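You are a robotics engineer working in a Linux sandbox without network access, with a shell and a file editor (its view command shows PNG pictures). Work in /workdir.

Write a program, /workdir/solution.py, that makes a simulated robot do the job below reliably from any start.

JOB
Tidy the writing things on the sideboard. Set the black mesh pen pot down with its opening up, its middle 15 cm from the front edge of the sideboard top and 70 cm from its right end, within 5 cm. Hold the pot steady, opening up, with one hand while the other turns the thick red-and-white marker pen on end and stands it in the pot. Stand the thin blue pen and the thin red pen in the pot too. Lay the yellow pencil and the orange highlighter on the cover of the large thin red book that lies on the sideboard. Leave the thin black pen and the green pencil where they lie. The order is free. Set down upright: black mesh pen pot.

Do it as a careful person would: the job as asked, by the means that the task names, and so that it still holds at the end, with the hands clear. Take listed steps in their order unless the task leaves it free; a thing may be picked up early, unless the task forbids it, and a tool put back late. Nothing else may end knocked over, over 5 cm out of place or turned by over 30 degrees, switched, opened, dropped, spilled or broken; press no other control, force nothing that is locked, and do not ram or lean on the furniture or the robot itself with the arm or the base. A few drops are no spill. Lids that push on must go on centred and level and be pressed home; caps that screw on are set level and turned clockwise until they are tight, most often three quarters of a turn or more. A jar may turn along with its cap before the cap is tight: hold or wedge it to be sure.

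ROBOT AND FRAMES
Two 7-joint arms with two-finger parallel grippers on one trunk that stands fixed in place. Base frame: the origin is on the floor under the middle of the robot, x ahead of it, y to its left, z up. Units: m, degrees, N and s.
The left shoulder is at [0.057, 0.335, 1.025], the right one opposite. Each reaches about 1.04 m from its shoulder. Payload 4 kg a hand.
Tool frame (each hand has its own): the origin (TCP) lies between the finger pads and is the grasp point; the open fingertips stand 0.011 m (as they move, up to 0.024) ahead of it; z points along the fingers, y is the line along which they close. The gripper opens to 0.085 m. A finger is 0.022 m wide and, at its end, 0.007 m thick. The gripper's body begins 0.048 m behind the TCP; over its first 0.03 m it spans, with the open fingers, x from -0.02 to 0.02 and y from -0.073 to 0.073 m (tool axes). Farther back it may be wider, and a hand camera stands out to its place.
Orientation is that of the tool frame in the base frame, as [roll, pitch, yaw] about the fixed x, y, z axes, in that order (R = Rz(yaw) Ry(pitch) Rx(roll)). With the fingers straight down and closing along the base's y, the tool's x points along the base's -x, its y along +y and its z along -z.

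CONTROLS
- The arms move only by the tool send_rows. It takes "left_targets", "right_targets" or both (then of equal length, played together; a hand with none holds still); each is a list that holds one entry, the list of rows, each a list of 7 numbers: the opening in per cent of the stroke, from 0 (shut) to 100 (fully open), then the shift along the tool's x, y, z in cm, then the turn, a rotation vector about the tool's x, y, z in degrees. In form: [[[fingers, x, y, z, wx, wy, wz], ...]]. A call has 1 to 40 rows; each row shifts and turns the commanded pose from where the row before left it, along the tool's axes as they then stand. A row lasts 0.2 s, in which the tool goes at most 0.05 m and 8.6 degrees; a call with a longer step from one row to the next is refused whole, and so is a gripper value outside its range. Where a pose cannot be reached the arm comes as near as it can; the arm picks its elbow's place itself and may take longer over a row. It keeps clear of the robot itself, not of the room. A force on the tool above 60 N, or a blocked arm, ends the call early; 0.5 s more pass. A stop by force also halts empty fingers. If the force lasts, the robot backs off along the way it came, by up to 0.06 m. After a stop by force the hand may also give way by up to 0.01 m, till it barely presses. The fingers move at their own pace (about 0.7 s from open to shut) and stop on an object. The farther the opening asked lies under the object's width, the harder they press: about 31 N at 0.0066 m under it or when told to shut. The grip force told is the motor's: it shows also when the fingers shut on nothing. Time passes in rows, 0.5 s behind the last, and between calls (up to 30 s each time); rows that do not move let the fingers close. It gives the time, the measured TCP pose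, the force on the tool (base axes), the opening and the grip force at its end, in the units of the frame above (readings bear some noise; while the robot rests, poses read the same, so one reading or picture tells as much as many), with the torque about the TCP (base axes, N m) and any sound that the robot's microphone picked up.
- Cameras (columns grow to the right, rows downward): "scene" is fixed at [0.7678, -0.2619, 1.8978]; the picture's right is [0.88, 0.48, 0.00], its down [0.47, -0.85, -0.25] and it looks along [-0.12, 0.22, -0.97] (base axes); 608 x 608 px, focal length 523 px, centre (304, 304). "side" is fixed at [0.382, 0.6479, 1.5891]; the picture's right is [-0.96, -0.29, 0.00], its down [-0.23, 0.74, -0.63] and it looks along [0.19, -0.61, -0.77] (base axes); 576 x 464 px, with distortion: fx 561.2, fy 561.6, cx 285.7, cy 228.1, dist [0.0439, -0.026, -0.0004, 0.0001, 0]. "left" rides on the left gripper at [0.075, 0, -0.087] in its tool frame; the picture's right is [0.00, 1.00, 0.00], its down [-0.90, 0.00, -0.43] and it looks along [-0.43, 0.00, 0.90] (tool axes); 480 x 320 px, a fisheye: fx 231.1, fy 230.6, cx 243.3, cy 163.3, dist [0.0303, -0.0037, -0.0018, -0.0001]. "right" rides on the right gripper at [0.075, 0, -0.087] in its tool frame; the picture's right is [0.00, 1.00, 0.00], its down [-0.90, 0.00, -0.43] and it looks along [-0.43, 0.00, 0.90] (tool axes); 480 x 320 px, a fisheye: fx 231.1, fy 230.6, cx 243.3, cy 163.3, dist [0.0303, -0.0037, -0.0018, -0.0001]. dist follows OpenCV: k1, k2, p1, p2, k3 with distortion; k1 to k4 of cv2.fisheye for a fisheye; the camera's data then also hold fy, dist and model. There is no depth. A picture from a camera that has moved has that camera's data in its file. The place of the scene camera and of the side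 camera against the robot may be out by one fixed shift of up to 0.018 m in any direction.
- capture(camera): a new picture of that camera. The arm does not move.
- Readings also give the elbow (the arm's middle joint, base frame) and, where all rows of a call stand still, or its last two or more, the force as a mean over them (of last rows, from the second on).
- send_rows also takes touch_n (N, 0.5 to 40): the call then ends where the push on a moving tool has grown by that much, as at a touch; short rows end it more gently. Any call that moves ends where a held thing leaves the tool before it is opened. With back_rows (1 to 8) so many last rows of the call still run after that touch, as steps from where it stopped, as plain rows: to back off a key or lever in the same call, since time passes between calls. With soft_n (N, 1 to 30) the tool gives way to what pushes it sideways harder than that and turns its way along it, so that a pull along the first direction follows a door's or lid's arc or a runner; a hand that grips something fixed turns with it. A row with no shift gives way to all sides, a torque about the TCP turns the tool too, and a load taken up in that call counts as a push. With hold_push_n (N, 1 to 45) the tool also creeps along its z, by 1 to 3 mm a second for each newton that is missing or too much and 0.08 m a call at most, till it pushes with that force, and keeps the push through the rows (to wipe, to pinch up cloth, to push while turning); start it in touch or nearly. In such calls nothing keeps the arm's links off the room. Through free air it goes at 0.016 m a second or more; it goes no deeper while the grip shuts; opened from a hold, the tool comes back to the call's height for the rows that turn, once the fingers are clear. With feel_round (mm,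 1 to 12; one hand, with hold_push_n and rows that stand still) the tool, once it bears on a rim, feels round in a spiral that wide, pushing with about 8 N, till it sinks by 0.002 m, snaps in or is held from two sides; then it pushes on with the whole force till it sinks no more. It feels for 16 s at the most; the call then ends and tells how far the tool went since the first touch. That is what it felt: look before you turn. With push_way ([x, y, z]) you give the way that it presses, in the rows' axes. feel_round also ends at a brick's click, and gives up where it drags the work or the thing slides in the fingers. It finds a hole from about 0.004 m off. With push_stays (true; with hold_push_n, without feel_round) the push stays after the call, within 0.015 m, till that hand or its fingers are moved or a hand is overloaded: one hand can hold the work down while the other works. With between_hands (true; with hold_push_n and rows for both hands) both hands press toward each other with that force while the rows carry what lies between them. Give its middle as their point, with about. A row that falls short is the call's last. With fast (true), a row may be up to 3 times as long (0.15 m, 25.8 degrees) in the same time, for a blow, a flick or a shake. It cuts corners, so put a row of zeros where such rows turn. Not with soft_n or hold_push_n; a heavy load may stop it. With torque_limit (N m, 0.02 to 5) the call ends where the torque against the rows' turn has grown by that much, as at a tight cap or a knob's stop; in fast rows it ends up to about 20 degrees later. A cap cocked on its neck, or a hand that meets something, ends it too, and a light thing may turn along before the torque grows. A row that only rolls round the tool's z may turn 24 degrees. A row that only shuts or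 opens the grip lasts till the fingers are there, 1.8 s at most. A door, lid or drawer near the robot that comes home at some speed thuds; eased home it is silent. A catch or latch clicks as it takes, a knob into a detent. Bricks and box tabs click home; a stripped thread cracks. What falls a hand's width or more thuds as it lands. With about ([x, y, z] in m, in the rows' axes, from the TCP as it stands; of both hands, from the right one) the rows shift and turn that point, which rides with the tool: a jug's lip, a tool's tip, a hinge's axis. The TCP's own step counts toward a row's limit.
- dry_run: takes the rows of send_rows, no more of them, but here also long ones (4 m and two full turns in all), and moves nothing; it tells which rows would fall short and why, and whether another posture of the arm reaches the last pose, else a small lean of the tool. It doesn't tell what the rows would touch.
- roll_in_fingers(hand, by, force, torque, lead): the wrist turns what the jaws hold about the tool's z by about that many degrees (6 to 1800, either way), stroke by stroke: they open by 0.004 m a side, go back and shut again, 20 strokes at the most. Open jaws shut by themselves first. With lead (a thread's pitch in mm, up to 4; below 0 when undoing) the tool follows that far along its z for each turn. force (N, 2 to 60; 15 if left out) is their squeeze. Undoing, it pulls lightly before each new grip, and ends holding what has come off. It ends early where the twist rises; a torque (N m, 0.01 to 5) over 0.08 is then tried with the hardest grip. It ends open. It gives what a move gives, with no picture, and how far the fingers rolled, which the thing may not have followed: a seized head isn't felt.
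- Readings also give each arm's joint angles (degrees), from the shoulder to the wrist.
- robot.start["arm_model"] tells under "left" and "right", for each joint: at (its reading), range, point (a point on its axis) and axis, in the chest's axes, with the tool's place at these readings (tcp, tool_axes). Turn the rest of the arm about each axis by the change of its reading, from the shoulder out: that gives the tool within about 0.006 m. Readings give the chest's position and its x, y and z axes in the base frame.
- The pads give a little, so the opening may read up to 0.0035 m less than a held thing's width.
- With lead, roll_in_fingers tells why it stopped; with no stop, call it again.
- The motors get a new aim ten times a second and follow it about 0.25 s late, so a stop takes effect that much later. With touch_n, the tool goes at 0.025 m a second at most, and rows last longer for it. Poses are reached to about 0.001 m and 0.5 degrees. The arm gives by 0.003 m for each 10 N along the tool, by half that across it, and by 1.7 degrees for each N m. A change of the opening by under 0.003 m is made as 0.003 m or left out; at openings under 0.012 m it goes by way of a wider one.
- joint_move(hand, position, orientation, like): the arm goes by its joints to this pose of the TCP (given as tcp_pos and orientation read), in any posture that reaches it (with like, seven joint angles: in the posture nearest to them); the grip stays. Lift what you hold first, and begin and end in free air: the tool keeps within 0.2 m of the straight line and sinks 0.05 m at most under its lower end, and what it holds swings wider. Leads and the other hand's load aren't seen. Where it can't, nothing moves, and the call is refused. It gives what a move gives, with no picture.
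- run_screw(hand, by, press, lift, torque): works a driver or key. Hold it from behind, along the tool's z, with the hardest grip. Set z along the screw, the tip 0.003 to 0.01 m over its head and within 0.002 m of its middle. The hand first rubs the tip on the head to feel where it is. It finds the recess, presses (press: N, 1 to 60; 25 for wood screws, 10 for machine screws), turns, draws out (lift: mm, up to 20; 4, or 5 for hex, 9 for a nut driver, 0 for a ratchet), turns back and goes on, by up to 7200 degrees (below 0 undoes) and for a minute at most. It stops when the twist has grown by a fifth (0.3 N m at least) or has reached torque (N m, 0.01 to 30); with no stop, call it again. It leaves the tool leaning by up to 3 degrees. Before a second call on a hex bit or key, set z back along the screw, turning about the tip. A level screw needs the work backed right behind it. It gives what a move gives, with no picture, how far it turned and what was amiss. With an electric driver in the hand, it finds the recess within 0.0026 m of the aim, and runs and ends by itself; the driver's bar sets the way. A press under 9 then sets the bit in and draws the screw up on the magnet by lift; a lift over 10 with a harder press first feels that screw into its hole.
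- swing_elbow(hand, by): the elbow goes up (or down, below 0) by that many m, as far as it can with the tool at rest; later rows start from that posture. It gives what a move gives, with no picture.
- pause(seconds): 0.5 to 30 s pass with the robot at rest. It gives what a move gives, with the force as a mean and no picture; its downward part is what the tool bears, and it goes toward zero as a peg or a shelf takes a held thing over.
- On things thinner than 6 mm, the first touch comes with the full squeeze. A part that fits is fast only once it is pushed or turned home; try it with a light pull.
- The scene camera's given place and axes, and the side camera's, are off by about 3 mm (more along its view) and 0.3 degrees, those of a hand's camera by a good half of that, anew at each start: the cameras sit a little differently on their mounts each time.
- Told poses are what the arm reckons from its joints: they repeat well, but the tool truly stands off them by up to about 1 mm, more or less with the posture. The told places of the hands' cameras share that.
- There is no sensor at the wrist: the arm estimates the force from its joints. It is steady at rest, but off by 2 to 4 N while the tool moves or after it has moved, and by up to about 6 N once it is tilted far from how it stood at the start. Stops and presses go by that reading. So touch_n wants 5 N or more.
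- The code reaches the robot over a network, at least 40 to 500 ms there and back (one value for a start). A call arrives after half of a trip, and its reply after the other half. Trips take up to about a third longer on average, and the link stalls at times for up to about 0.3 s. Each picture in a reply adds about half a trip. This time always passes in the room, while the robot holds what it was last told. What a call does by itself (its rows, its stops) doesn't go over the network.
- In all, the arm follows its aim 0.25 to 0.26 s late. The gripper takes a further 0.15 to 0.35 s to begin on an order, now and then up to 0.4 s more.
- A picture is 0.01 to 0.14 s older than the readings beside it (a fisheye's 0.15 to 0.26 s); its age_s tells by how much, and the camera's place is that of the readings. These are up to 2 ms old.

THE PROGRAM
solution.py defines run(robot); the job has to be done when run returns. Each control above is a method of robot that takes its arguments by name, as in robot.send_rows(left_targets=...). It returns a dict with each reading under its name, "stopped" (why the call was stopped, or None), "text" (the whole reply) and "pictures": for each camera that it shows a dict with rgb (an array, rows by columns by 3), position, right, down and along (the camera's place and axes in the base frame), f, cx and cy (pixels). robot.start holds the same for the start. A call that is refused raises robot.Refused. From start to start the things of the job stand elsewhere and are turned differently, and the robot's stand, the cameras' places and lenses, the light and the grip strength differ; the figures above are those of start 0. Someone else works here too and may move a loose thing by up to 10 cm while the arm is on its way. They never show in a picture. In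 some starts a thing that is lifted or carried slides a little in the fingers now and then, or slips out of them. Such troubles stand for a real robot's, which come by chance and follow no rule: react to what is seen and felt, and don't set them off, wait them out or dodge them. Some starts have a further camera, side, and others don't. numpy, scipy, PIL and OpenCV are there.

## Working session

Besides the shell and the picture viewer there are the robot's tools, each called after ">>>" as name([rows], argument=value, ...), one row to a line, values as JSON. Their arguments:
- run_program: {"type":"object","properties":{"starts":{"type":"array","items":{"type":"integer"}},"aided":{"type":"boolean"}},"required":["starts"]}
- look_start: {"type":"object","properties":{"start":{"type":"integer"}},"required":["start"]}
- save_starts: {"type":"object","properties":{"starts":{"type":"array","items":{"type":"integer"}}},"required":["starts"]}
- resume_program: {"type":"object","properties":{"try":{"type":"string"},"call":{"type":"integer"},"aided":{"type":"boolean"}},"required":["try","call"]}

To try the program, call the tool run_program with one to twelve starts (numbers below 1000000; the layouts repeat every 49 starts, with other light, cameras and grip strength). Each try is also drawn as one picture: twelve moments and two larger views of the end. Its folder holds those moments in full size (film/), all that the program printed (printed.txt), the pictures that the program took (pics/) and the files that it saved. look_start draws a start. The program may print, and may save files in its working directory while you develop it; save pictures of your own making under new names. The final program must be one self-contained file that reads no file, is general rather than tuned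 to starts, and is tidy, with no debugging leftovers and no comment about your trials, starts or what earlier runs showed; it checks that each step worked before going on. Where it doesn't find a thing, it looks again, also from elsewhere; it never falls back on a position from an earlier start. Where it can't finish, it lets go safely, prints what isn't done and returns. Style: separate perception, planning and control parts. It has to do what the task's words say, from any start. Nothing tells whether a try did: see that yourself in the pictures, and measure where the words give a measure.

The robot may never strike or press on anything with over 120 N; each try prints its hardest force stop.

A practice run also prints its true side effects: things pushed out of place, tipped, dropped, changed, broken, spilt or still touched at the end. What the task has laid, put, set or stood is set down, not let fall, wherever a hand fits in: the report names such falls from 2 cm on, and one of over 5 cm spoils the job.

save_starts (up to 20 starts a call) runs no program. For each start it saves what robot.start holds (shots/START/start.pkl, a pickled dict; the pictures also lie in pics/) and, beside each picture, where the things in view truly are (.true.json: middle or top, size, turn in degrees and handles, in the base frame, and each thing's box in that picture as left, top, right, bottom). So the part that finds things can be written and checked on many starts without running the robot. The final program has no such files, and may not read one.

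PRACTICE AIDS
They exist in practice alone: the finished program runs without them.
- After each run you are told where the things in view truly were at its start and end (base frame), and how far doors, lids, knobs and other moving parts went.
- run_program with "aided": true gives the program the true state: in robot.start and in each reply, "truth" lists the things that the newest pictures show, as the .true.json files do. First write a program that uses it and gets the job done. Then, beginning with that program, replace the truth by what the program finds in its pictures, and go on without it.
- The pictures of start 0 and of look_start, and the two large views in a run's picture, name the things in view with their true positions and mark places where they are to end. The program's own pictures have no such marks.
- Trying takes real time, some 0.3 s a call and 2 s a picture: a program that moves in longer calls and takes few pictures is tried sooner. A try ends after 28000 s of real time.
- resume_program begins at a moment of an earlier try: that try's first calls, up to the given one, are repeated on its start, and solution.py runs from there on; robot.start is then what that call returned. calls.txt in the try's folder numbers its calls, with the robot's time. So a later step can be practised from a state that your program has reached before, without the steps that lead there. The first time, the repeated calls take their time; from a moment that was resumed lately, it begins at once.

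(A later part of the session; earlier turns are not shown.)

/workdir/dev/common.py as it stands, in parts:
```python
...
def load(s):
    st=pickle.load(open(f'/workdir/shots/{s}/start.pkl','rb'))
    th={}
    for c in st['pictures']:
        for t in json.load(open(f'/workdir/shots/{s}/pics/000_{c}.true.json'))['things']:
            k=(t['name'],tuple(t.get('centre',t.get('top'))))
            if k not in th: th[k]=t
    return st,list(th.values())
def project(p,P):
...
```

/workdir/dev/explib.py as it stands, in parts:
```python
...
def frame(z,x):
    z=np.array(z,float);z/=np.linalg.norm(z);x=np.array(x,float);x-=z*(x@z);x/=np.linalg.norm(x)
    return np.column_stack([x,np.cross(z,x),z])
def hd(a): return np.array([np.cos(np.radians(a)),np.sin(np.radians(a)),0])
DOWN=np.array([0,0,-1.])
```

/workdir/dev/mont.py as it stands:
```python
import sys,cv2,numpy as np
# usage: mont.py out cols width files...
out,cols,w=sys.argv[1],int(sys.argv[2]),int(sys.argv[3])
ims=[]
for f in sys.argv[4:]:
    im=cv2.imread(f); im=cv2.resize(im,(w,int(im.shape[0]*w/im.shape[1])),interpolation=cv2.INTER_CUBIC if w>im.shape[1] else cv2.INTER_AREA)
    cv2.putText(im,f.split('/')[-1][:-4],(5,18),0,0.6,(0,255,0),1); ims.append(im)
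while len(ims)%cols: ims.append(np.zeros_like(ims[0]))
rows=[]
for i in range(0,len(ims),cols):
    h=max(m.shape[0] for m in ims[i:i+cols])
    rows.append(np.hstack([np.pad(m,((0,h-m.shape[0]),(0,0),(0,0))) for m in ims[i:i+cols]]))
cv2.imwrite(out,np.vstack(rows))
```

```bash
cd /workdir; head -22 runs/005_start0/printed.txt | cut -c1-200; ls runs/005_start0/pics/*.png | tail -10; P=runs/005_start0/pics; python3 dev/mont.py dev/v.png 3 600 $(ls $P/*.png | tail -n +5 | grep -v scene | head -9)
```

```text
right t 19.7 p [ 0.6203 -0.1402  0.8339] err [ 0.0003 -0.0002 -0.0011] 0.25 q [17.8, 49.3, -1.7, 70.5, 1.8, 60.2, -19.9] F [0.2, 1.7, -1.8] w 0.0853 None
right t 23.6 p [ 0.6211 -0.1401  0.8108] err [ 0.0011 -0.0001  0.0078] 0.22 q [17.8, 51.0, -1.7, 71.7, 1.8, 57.2, -19.9] F [0.2, 0.2, 1.5] w 0.0853 stopped in row 15 (right hand): the force on the too
   pause [0.6211, -0.1399, 0.8108] [0.4, 0.4, 1.2]
right t 26.6 p [ 0.6198 -0.1401  0.8348] err [-0.0002 -0.0001 -0.0002] 0.25 q [17.5, 49.2, -1.9, 70.5, 1.5, 60.4, -19.6] F [-1.4, 1.1, 0.3] w 0.0429 None
right t 29.5 p [ 0.6196 -0.1399  0.8218] err [-0.0004  0.0001  0.0188] 0.1 q [17.7, 50.1, -1.8, 71.3, 1.6, 58.6, -19.6] F [-0.1, 0.9, 0.8] w 0.0429 stopped in row 10 (right hand): the force on the too
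   pause [0.6197, -0.1398, 0.8219] [-0.2, 1.1, 0.2]
right t 32.6 p [ 0.6203 -0.14    0.8347] err [ 0.0003  0.     -0.0003] 0.1 q [17.7, 49.3, -1.8, 70.4, 1.6, 60.3, -19.6] F [-1.1, 0.3, -0.1] w 0.0257 None
right t 36.5 p [ 0.62   -0.14    0.8238] err [0.     0.     0.0208] 0.1 q [17.7, 50.0, -1.8, 71.1, 1.6, 58.9, -19.6] F [0.8, 2.6, 2.2] w 0.0259 stopped in row 15 (right hand): the force on the tool ch
   pause [0.62, -0.1399, 0.8238] [0.8, 2.6, 1.6]
right t 39.0 p [ 0.6198 -0.1414  0.8347] err [-0.0002 -0.0014 -0.0003] 0.1 q [17.6, 49.1, -1.8, 70.7, 1.6, 60.2, -19.4] F [0.1, -0.2, -0.1] w 0.0257 None
right t 41.0 p [ 0.6202 -0.1401  0.8239] err [ 0.0002 -0.0001  0.0209] 0.1 q [17.7, 50.0, -1.8, 71.1, 1.6, 58.9, -19.5] F [-0.7, 0.8, 0.8] w 0.0257 stopped in row 5 (right hand): the force on the tool
   pause [0.6203, -0.14, 0.8239] [-0.2, 1.1, -0.2]
right t 44.0 p [ 0.6205 -0.1398  0.835 ] err [0.0005 0.0002 0.    ] 0.1 q [17.7, 49.3, -1.8, 70.3, 1.6, 60.4, -19.5] F [1.5, 1.3, 1.6] w 0.0076 None
right t 46.7 p [ 0.6206 -0.1397  0.8239] err [0.0006 0.0003 0.0209] 0.4 q [17.8, 50.1, -1.6, 70.9, 1.5, 59.1, -20.0] F [-2.2, 2.2, 1.3] w 0.0076 stopped in row 9 (right hand): the force on the tool ch
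   pause [0.6202, -0.1398, 0.8239] [-2.8, 1.6, 0.8]
right t 49.8 p [ 0.6199 -0.1402  0.835 ] err [-0.0001 -0.0002  0.    ] 0.1 q [17.7, 49.1, -1.8, 70.6, 1.5, 60.2, -19.5] F [1.2, 1.6, 0.7] w 0.0 None
right t 52.3 p [ 0.6191 -0.1404  0.8239] err [-0.0009 -0.0004  0.0209] 0.1 q [17.7, 49.9, -1.7, 71.3, 1.5, 58.8, -19.5] F [-1.6, -0.2, 1.9] w 0.0 stopped in row 8 (right hand): the force on the tool c
   pause [0.6192, -0.1403, 0.8239] [-1.6, -0.1, 1.4]
right t 55.2 p [ 0.6205 -0.1401  0.9299] err [ 0.0005 -0.0001 -0.0001] 0.1 q [17.8, 43.7, -1.7, 62.9, 1.3, 73.4, -19.3] F [-0.7, 1.0, -0.9] w 0.0513 None
right t 59.1 p [ 0.4962 -0.1376  0.8998] err [ 0.0002  0.0004 -0.0002] 0.22 q [5.9, 34.1, -27.9, 92.6, 18.2, 57.6, 61.5] F [-1.0, 1.1, -0.5] w 0.0513 None
right t 63.2 p [ 0.7204 -0.0489  0.9297] err [ 0.0004  0.0011 -0.0003] 0.26 q [23.0, 42.1, -1.3, 74.1, 4.4, 34.1, -6.7] F [-2.3, 1.8, -0.8] w 0.0513 None
right t 66.5 p [ 0.4993 -0.3015  1.0497] err [-0.0007 -0.0015 -0.0003] 0.1 q [5.5, 18.3, 2.7, 83.6, -0.9, 78.1, -2.6] F [0.3, 1.6, -1.2] w 0.0513 None
runs/005_start0/pics/032_right.png
runs/005_start0/pics/034_right.png
runs/005_start0/pics/039_left.png
runs/005_start0/pics/041_side.png
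runs/005_start0/pics/042_scene.png
runs/005_start0/pics/044_left.png
runs/005_start0/pics/048_side.png
runs/005_start0/pics/052_side.png
runs/005_start0/pics/053_scene.png
runs/005_start0/pics/054_left.png
```

View /workdir/dev/v.png

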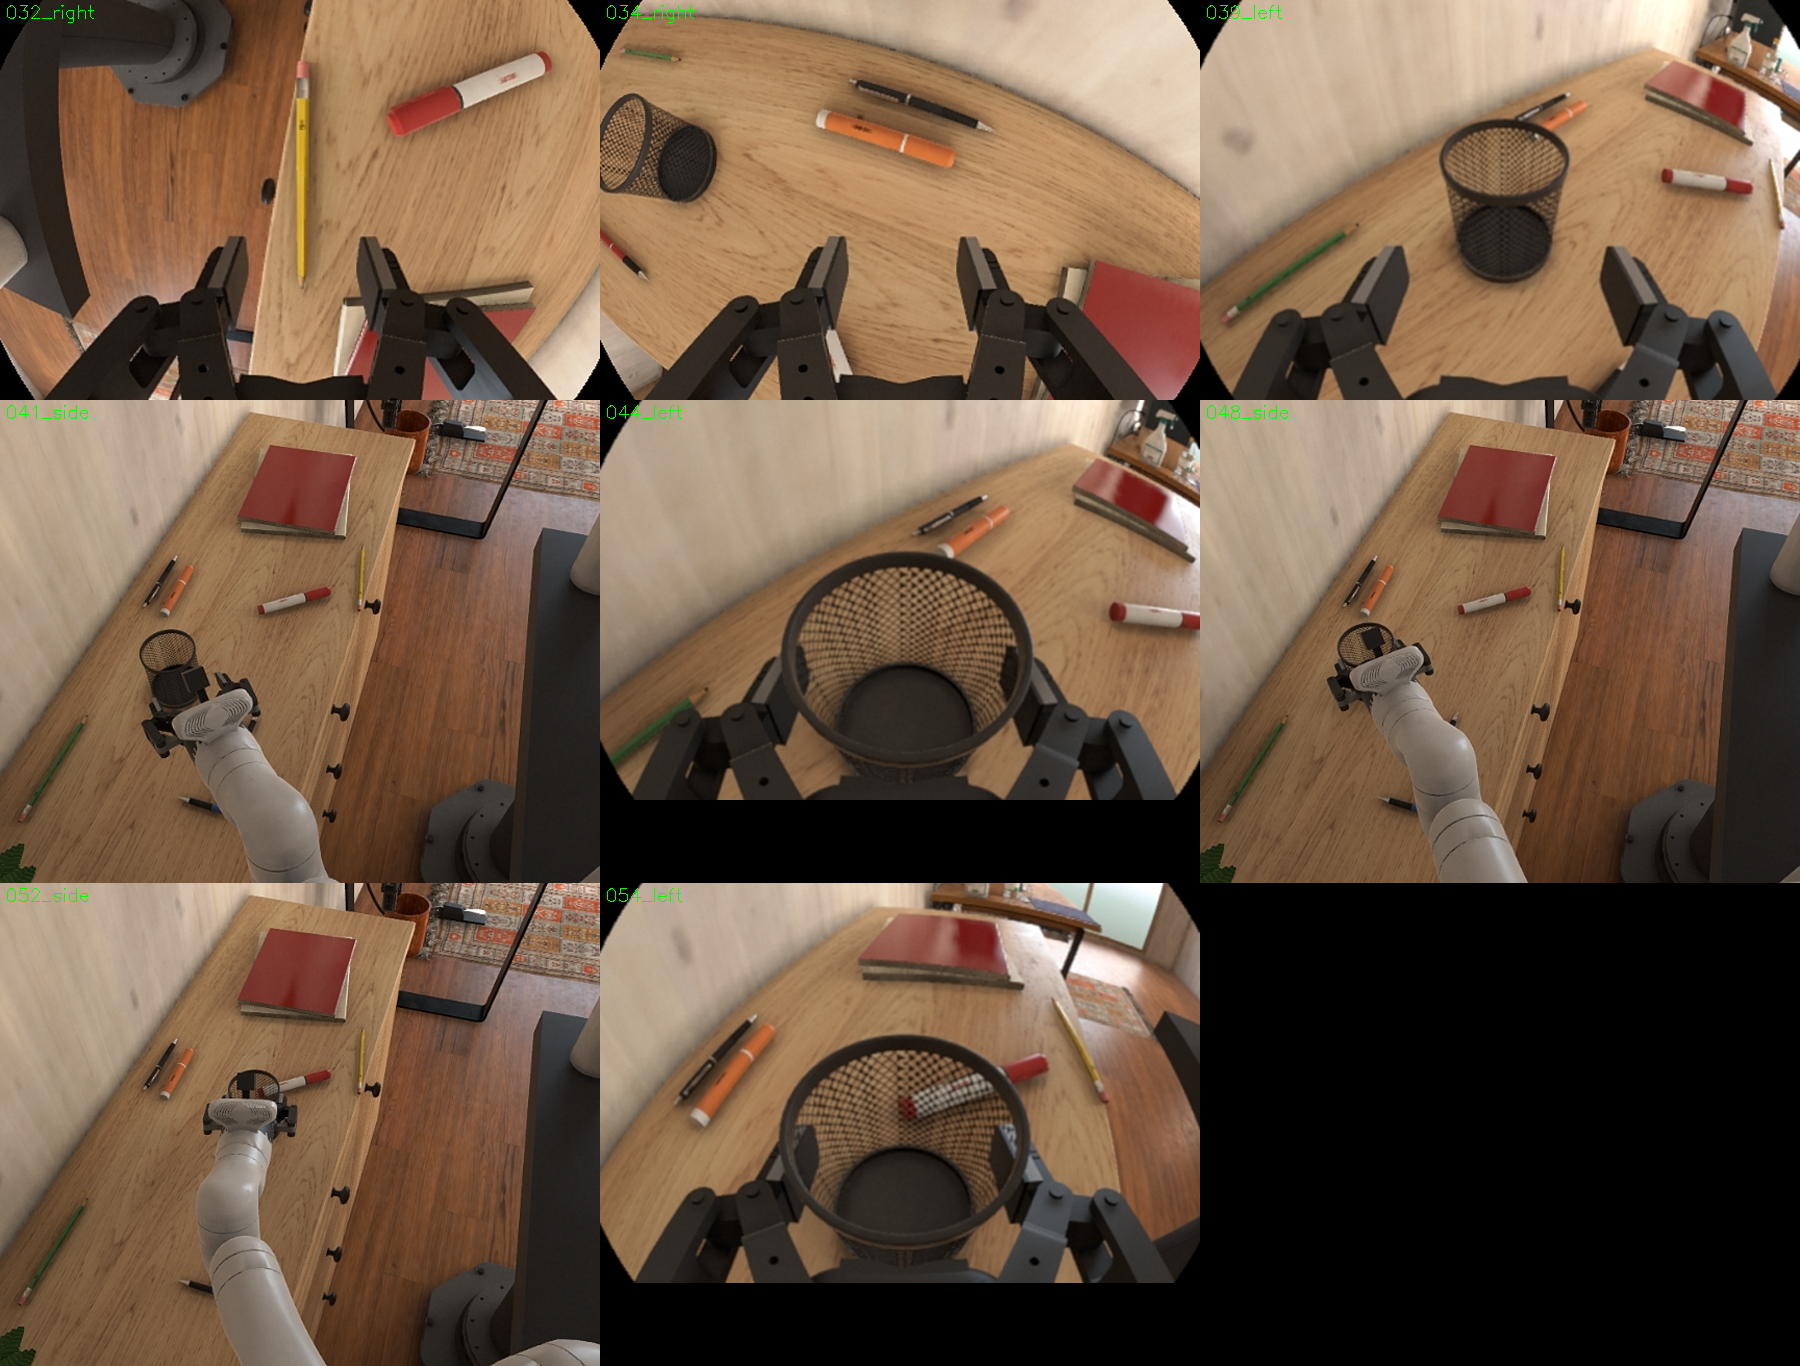

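```bash
cd /workdir; cat > dev/iktest.py <<'E'
import sys; sys.path.insert(0,'dev')
from common import *
from explib import *
def fk(m,q):
    R=np.eye(3);t=np.zeros(3);pts=[];axs=[]
    for i in range(7):
        p=R@np.array(m['point'][i])+t;a=R@np.array(m['axis'][i]);a/=np.linalg.norm(a)
        pts.append(p);axs.append(a)
        Ri=Rot.from_rotvec(a*np.radians(q[i]-m['at'][i])).as_matrix()
        R=Ri@R;t=Ri@(t-p)+p
    o=np.array([0,0,1.0247])
    return R@np.array(m['tcp'])+t+o,R@np.array(m['tool_axes']).T,np.array(pts)+o,np.array(axs)
def follow(m,q,P,Q,lam=0.01,W=np.ones(7),wr=1.0):
    q=np.array(q,float);p0,R0,_,_=fk(m,q);rv=Rot.from_matrix(R0.T@Q).as_rotvec()
    for s in np.linspace(0,1,41)[1:]:
        pt=p0+(P-p0)*s;Rt=R0@Rot.from_rotvec(rv*s).as_matrix()
        for it in range(4):
            p,R,pts,axs=fk(m,q)
            J=np.vstack([np.cross(axs,p-pts).T,wr*axs.T])
            e=np.r_[pt-p,wr*Rot.from_matrix(Rt@R.T).as_rotvec()]
            q+=np.degrees(W*(J.T@np.linalg.solve((J*W)@J.T+lam**2*np.eye(6),e)))
    return q
st,_=load(0)
seq={'left':[[2,19,-2.4,81,1.1,80,-4.1],[-59.8,68.4,-73.7,111.6,-8.4,-0.6,83.1],[-59.1,76.4,-71.6,112.0,-4.0,-4.0,85.7],[-45.7,80.2,-68.6,102.1,-3.4,-7.7,84.4],[-45.8,78.6,-69.1,102.6,-4.0,-7.6,83.5],[-37.9,79.7,-69.7,95.5,-1.9,19.3,90.9]],
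'right':[[17.8,43.7,-1.7,62.9,1.3,73.4,-19.3],[5.9,34.1,-27.9,92.6,18.2,57.6,61.5],[23.0,42.1,-1.3,74.1,4.4,34.1,-6.7],[5.5,18.3,2.7,83.6,-0.9,78.1,-2.6]]}
m=st['arm_model']['left']; seq['left'][0]=follow(m,[2.0,25.3,-2.4,60.3,1.1,94.7,-4.1],np.array([0.55,0.3,1.05]),frame(DOWN,hd(0)))
np.set_printoptions(precision=1)
for h,S in seq.items():
    m=st['arm_model'][h]
    for a,b in zip(S,S[1:]):
        P,Q,_,_=fk(m,b)
        print(h,np.array(b),follow(m,a,P,Q))
E
python3 dev/iktest.py
python3 - <<'E'
import sys; sys.path.insert(0,'/workdir/dev')
from common import *
def strip(f,c,yaw,L=0.2):
    p=pickle.load(open(f,'rb'))['pic']
    d=np.array([np.cos(np.radians(yaw)),np.sin(np.radians(yaw)),0]);n=np.array([-d[1],d[0],0])
    s=np.arange(-0.1,0.1,0.0002);t=np.arange(-0.018,0.018,0.0002)
    P=np.array(c)+s[None,:,None]*d+t[:,None,None]*n
    uv=project(p,P).astype(np.float32)
    im=cv2.remap(p['rgb'],uv[...,0],uv[...,1],cv2.INTER_CUBIC)[:,:,::-1].copy()
    for k in range(0,1000,50): im[:10 if k!=500 else 30,k]=(0,255,0)
    im[90,:20]=(0,255,0);im[90,-20:]=(0,255,0)
    return im
R='/workdir/runs/'
ims=[strip(R+'004_start0/cap_004_right_marker.pkl',[0.595,-0.038,0.809],-142),strip(R+'004_start0/cap_005_left_blue.pkl',[0.57,0.362,0.805],0),strip(R+'004_start0/cap_005_left_blue.pkl',[0.583,0.27,0.805],-93),strip(R+'005_start0/cap_000_right_pencil.pkl',[0.496,-0.138,0.804],-79),strip(R+'005_start0/cap_001_right_highl.pkl',[0.807,0,0.808],-88),strip(R+'005_start0/cap_001_right_highl.pkl',[0.847,-0.018,0.805],-90)]
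cv2.imwrite('/workdir/dev/v.png',np.vstack(ims))
E
```

```text
left [-59.8  68.4 -73.7 111.6  -8.4  -0.6  83.1] [-59.9  68.6 -74.  111.6 -33.3  -0.7 108.1]
left [-59.1  76.4 -71.6 112.   -4.   -4.   85.7] [-59.1  76.4 -71.6 112.   -4.8  -4.   86.5]
left [-45.7  80.2 -68.6 102.1  -3.4  -7.7  84.4] [-45.7  80.3 -68.7 102.1  -4.4  -7.7  85.5]
left [-45.8  78.6 -69.1 102.6  -4.   -7.6  83.5] [-45.8  78.6 -69.1 102.6  -4.2  -7.6  83.7]
left [-37.9  79.7 -69.7  95.5  -1.9  19.3  90.9] [-38.1  80.3 -70.5  95.5   0.9  19.3  88.5]
right [  5.9  34.1 -27.9  92.6  18.2  57.6  61.5] [  5.8  34.1 -28.1  92.6  18.3  57.6  61.4]
right [23.  42.1 -1.3 74.1  4.4 34.1 -6.7] [23.  42.1 -1.3 74.1  4.5 34.1 -6.7]
right [ 5.5 18.3  2.7 83.6 -0.9 78.1 -2.6] [ 5.7 18.3  3.  83.6 -1.  78.1 -2.5]
```

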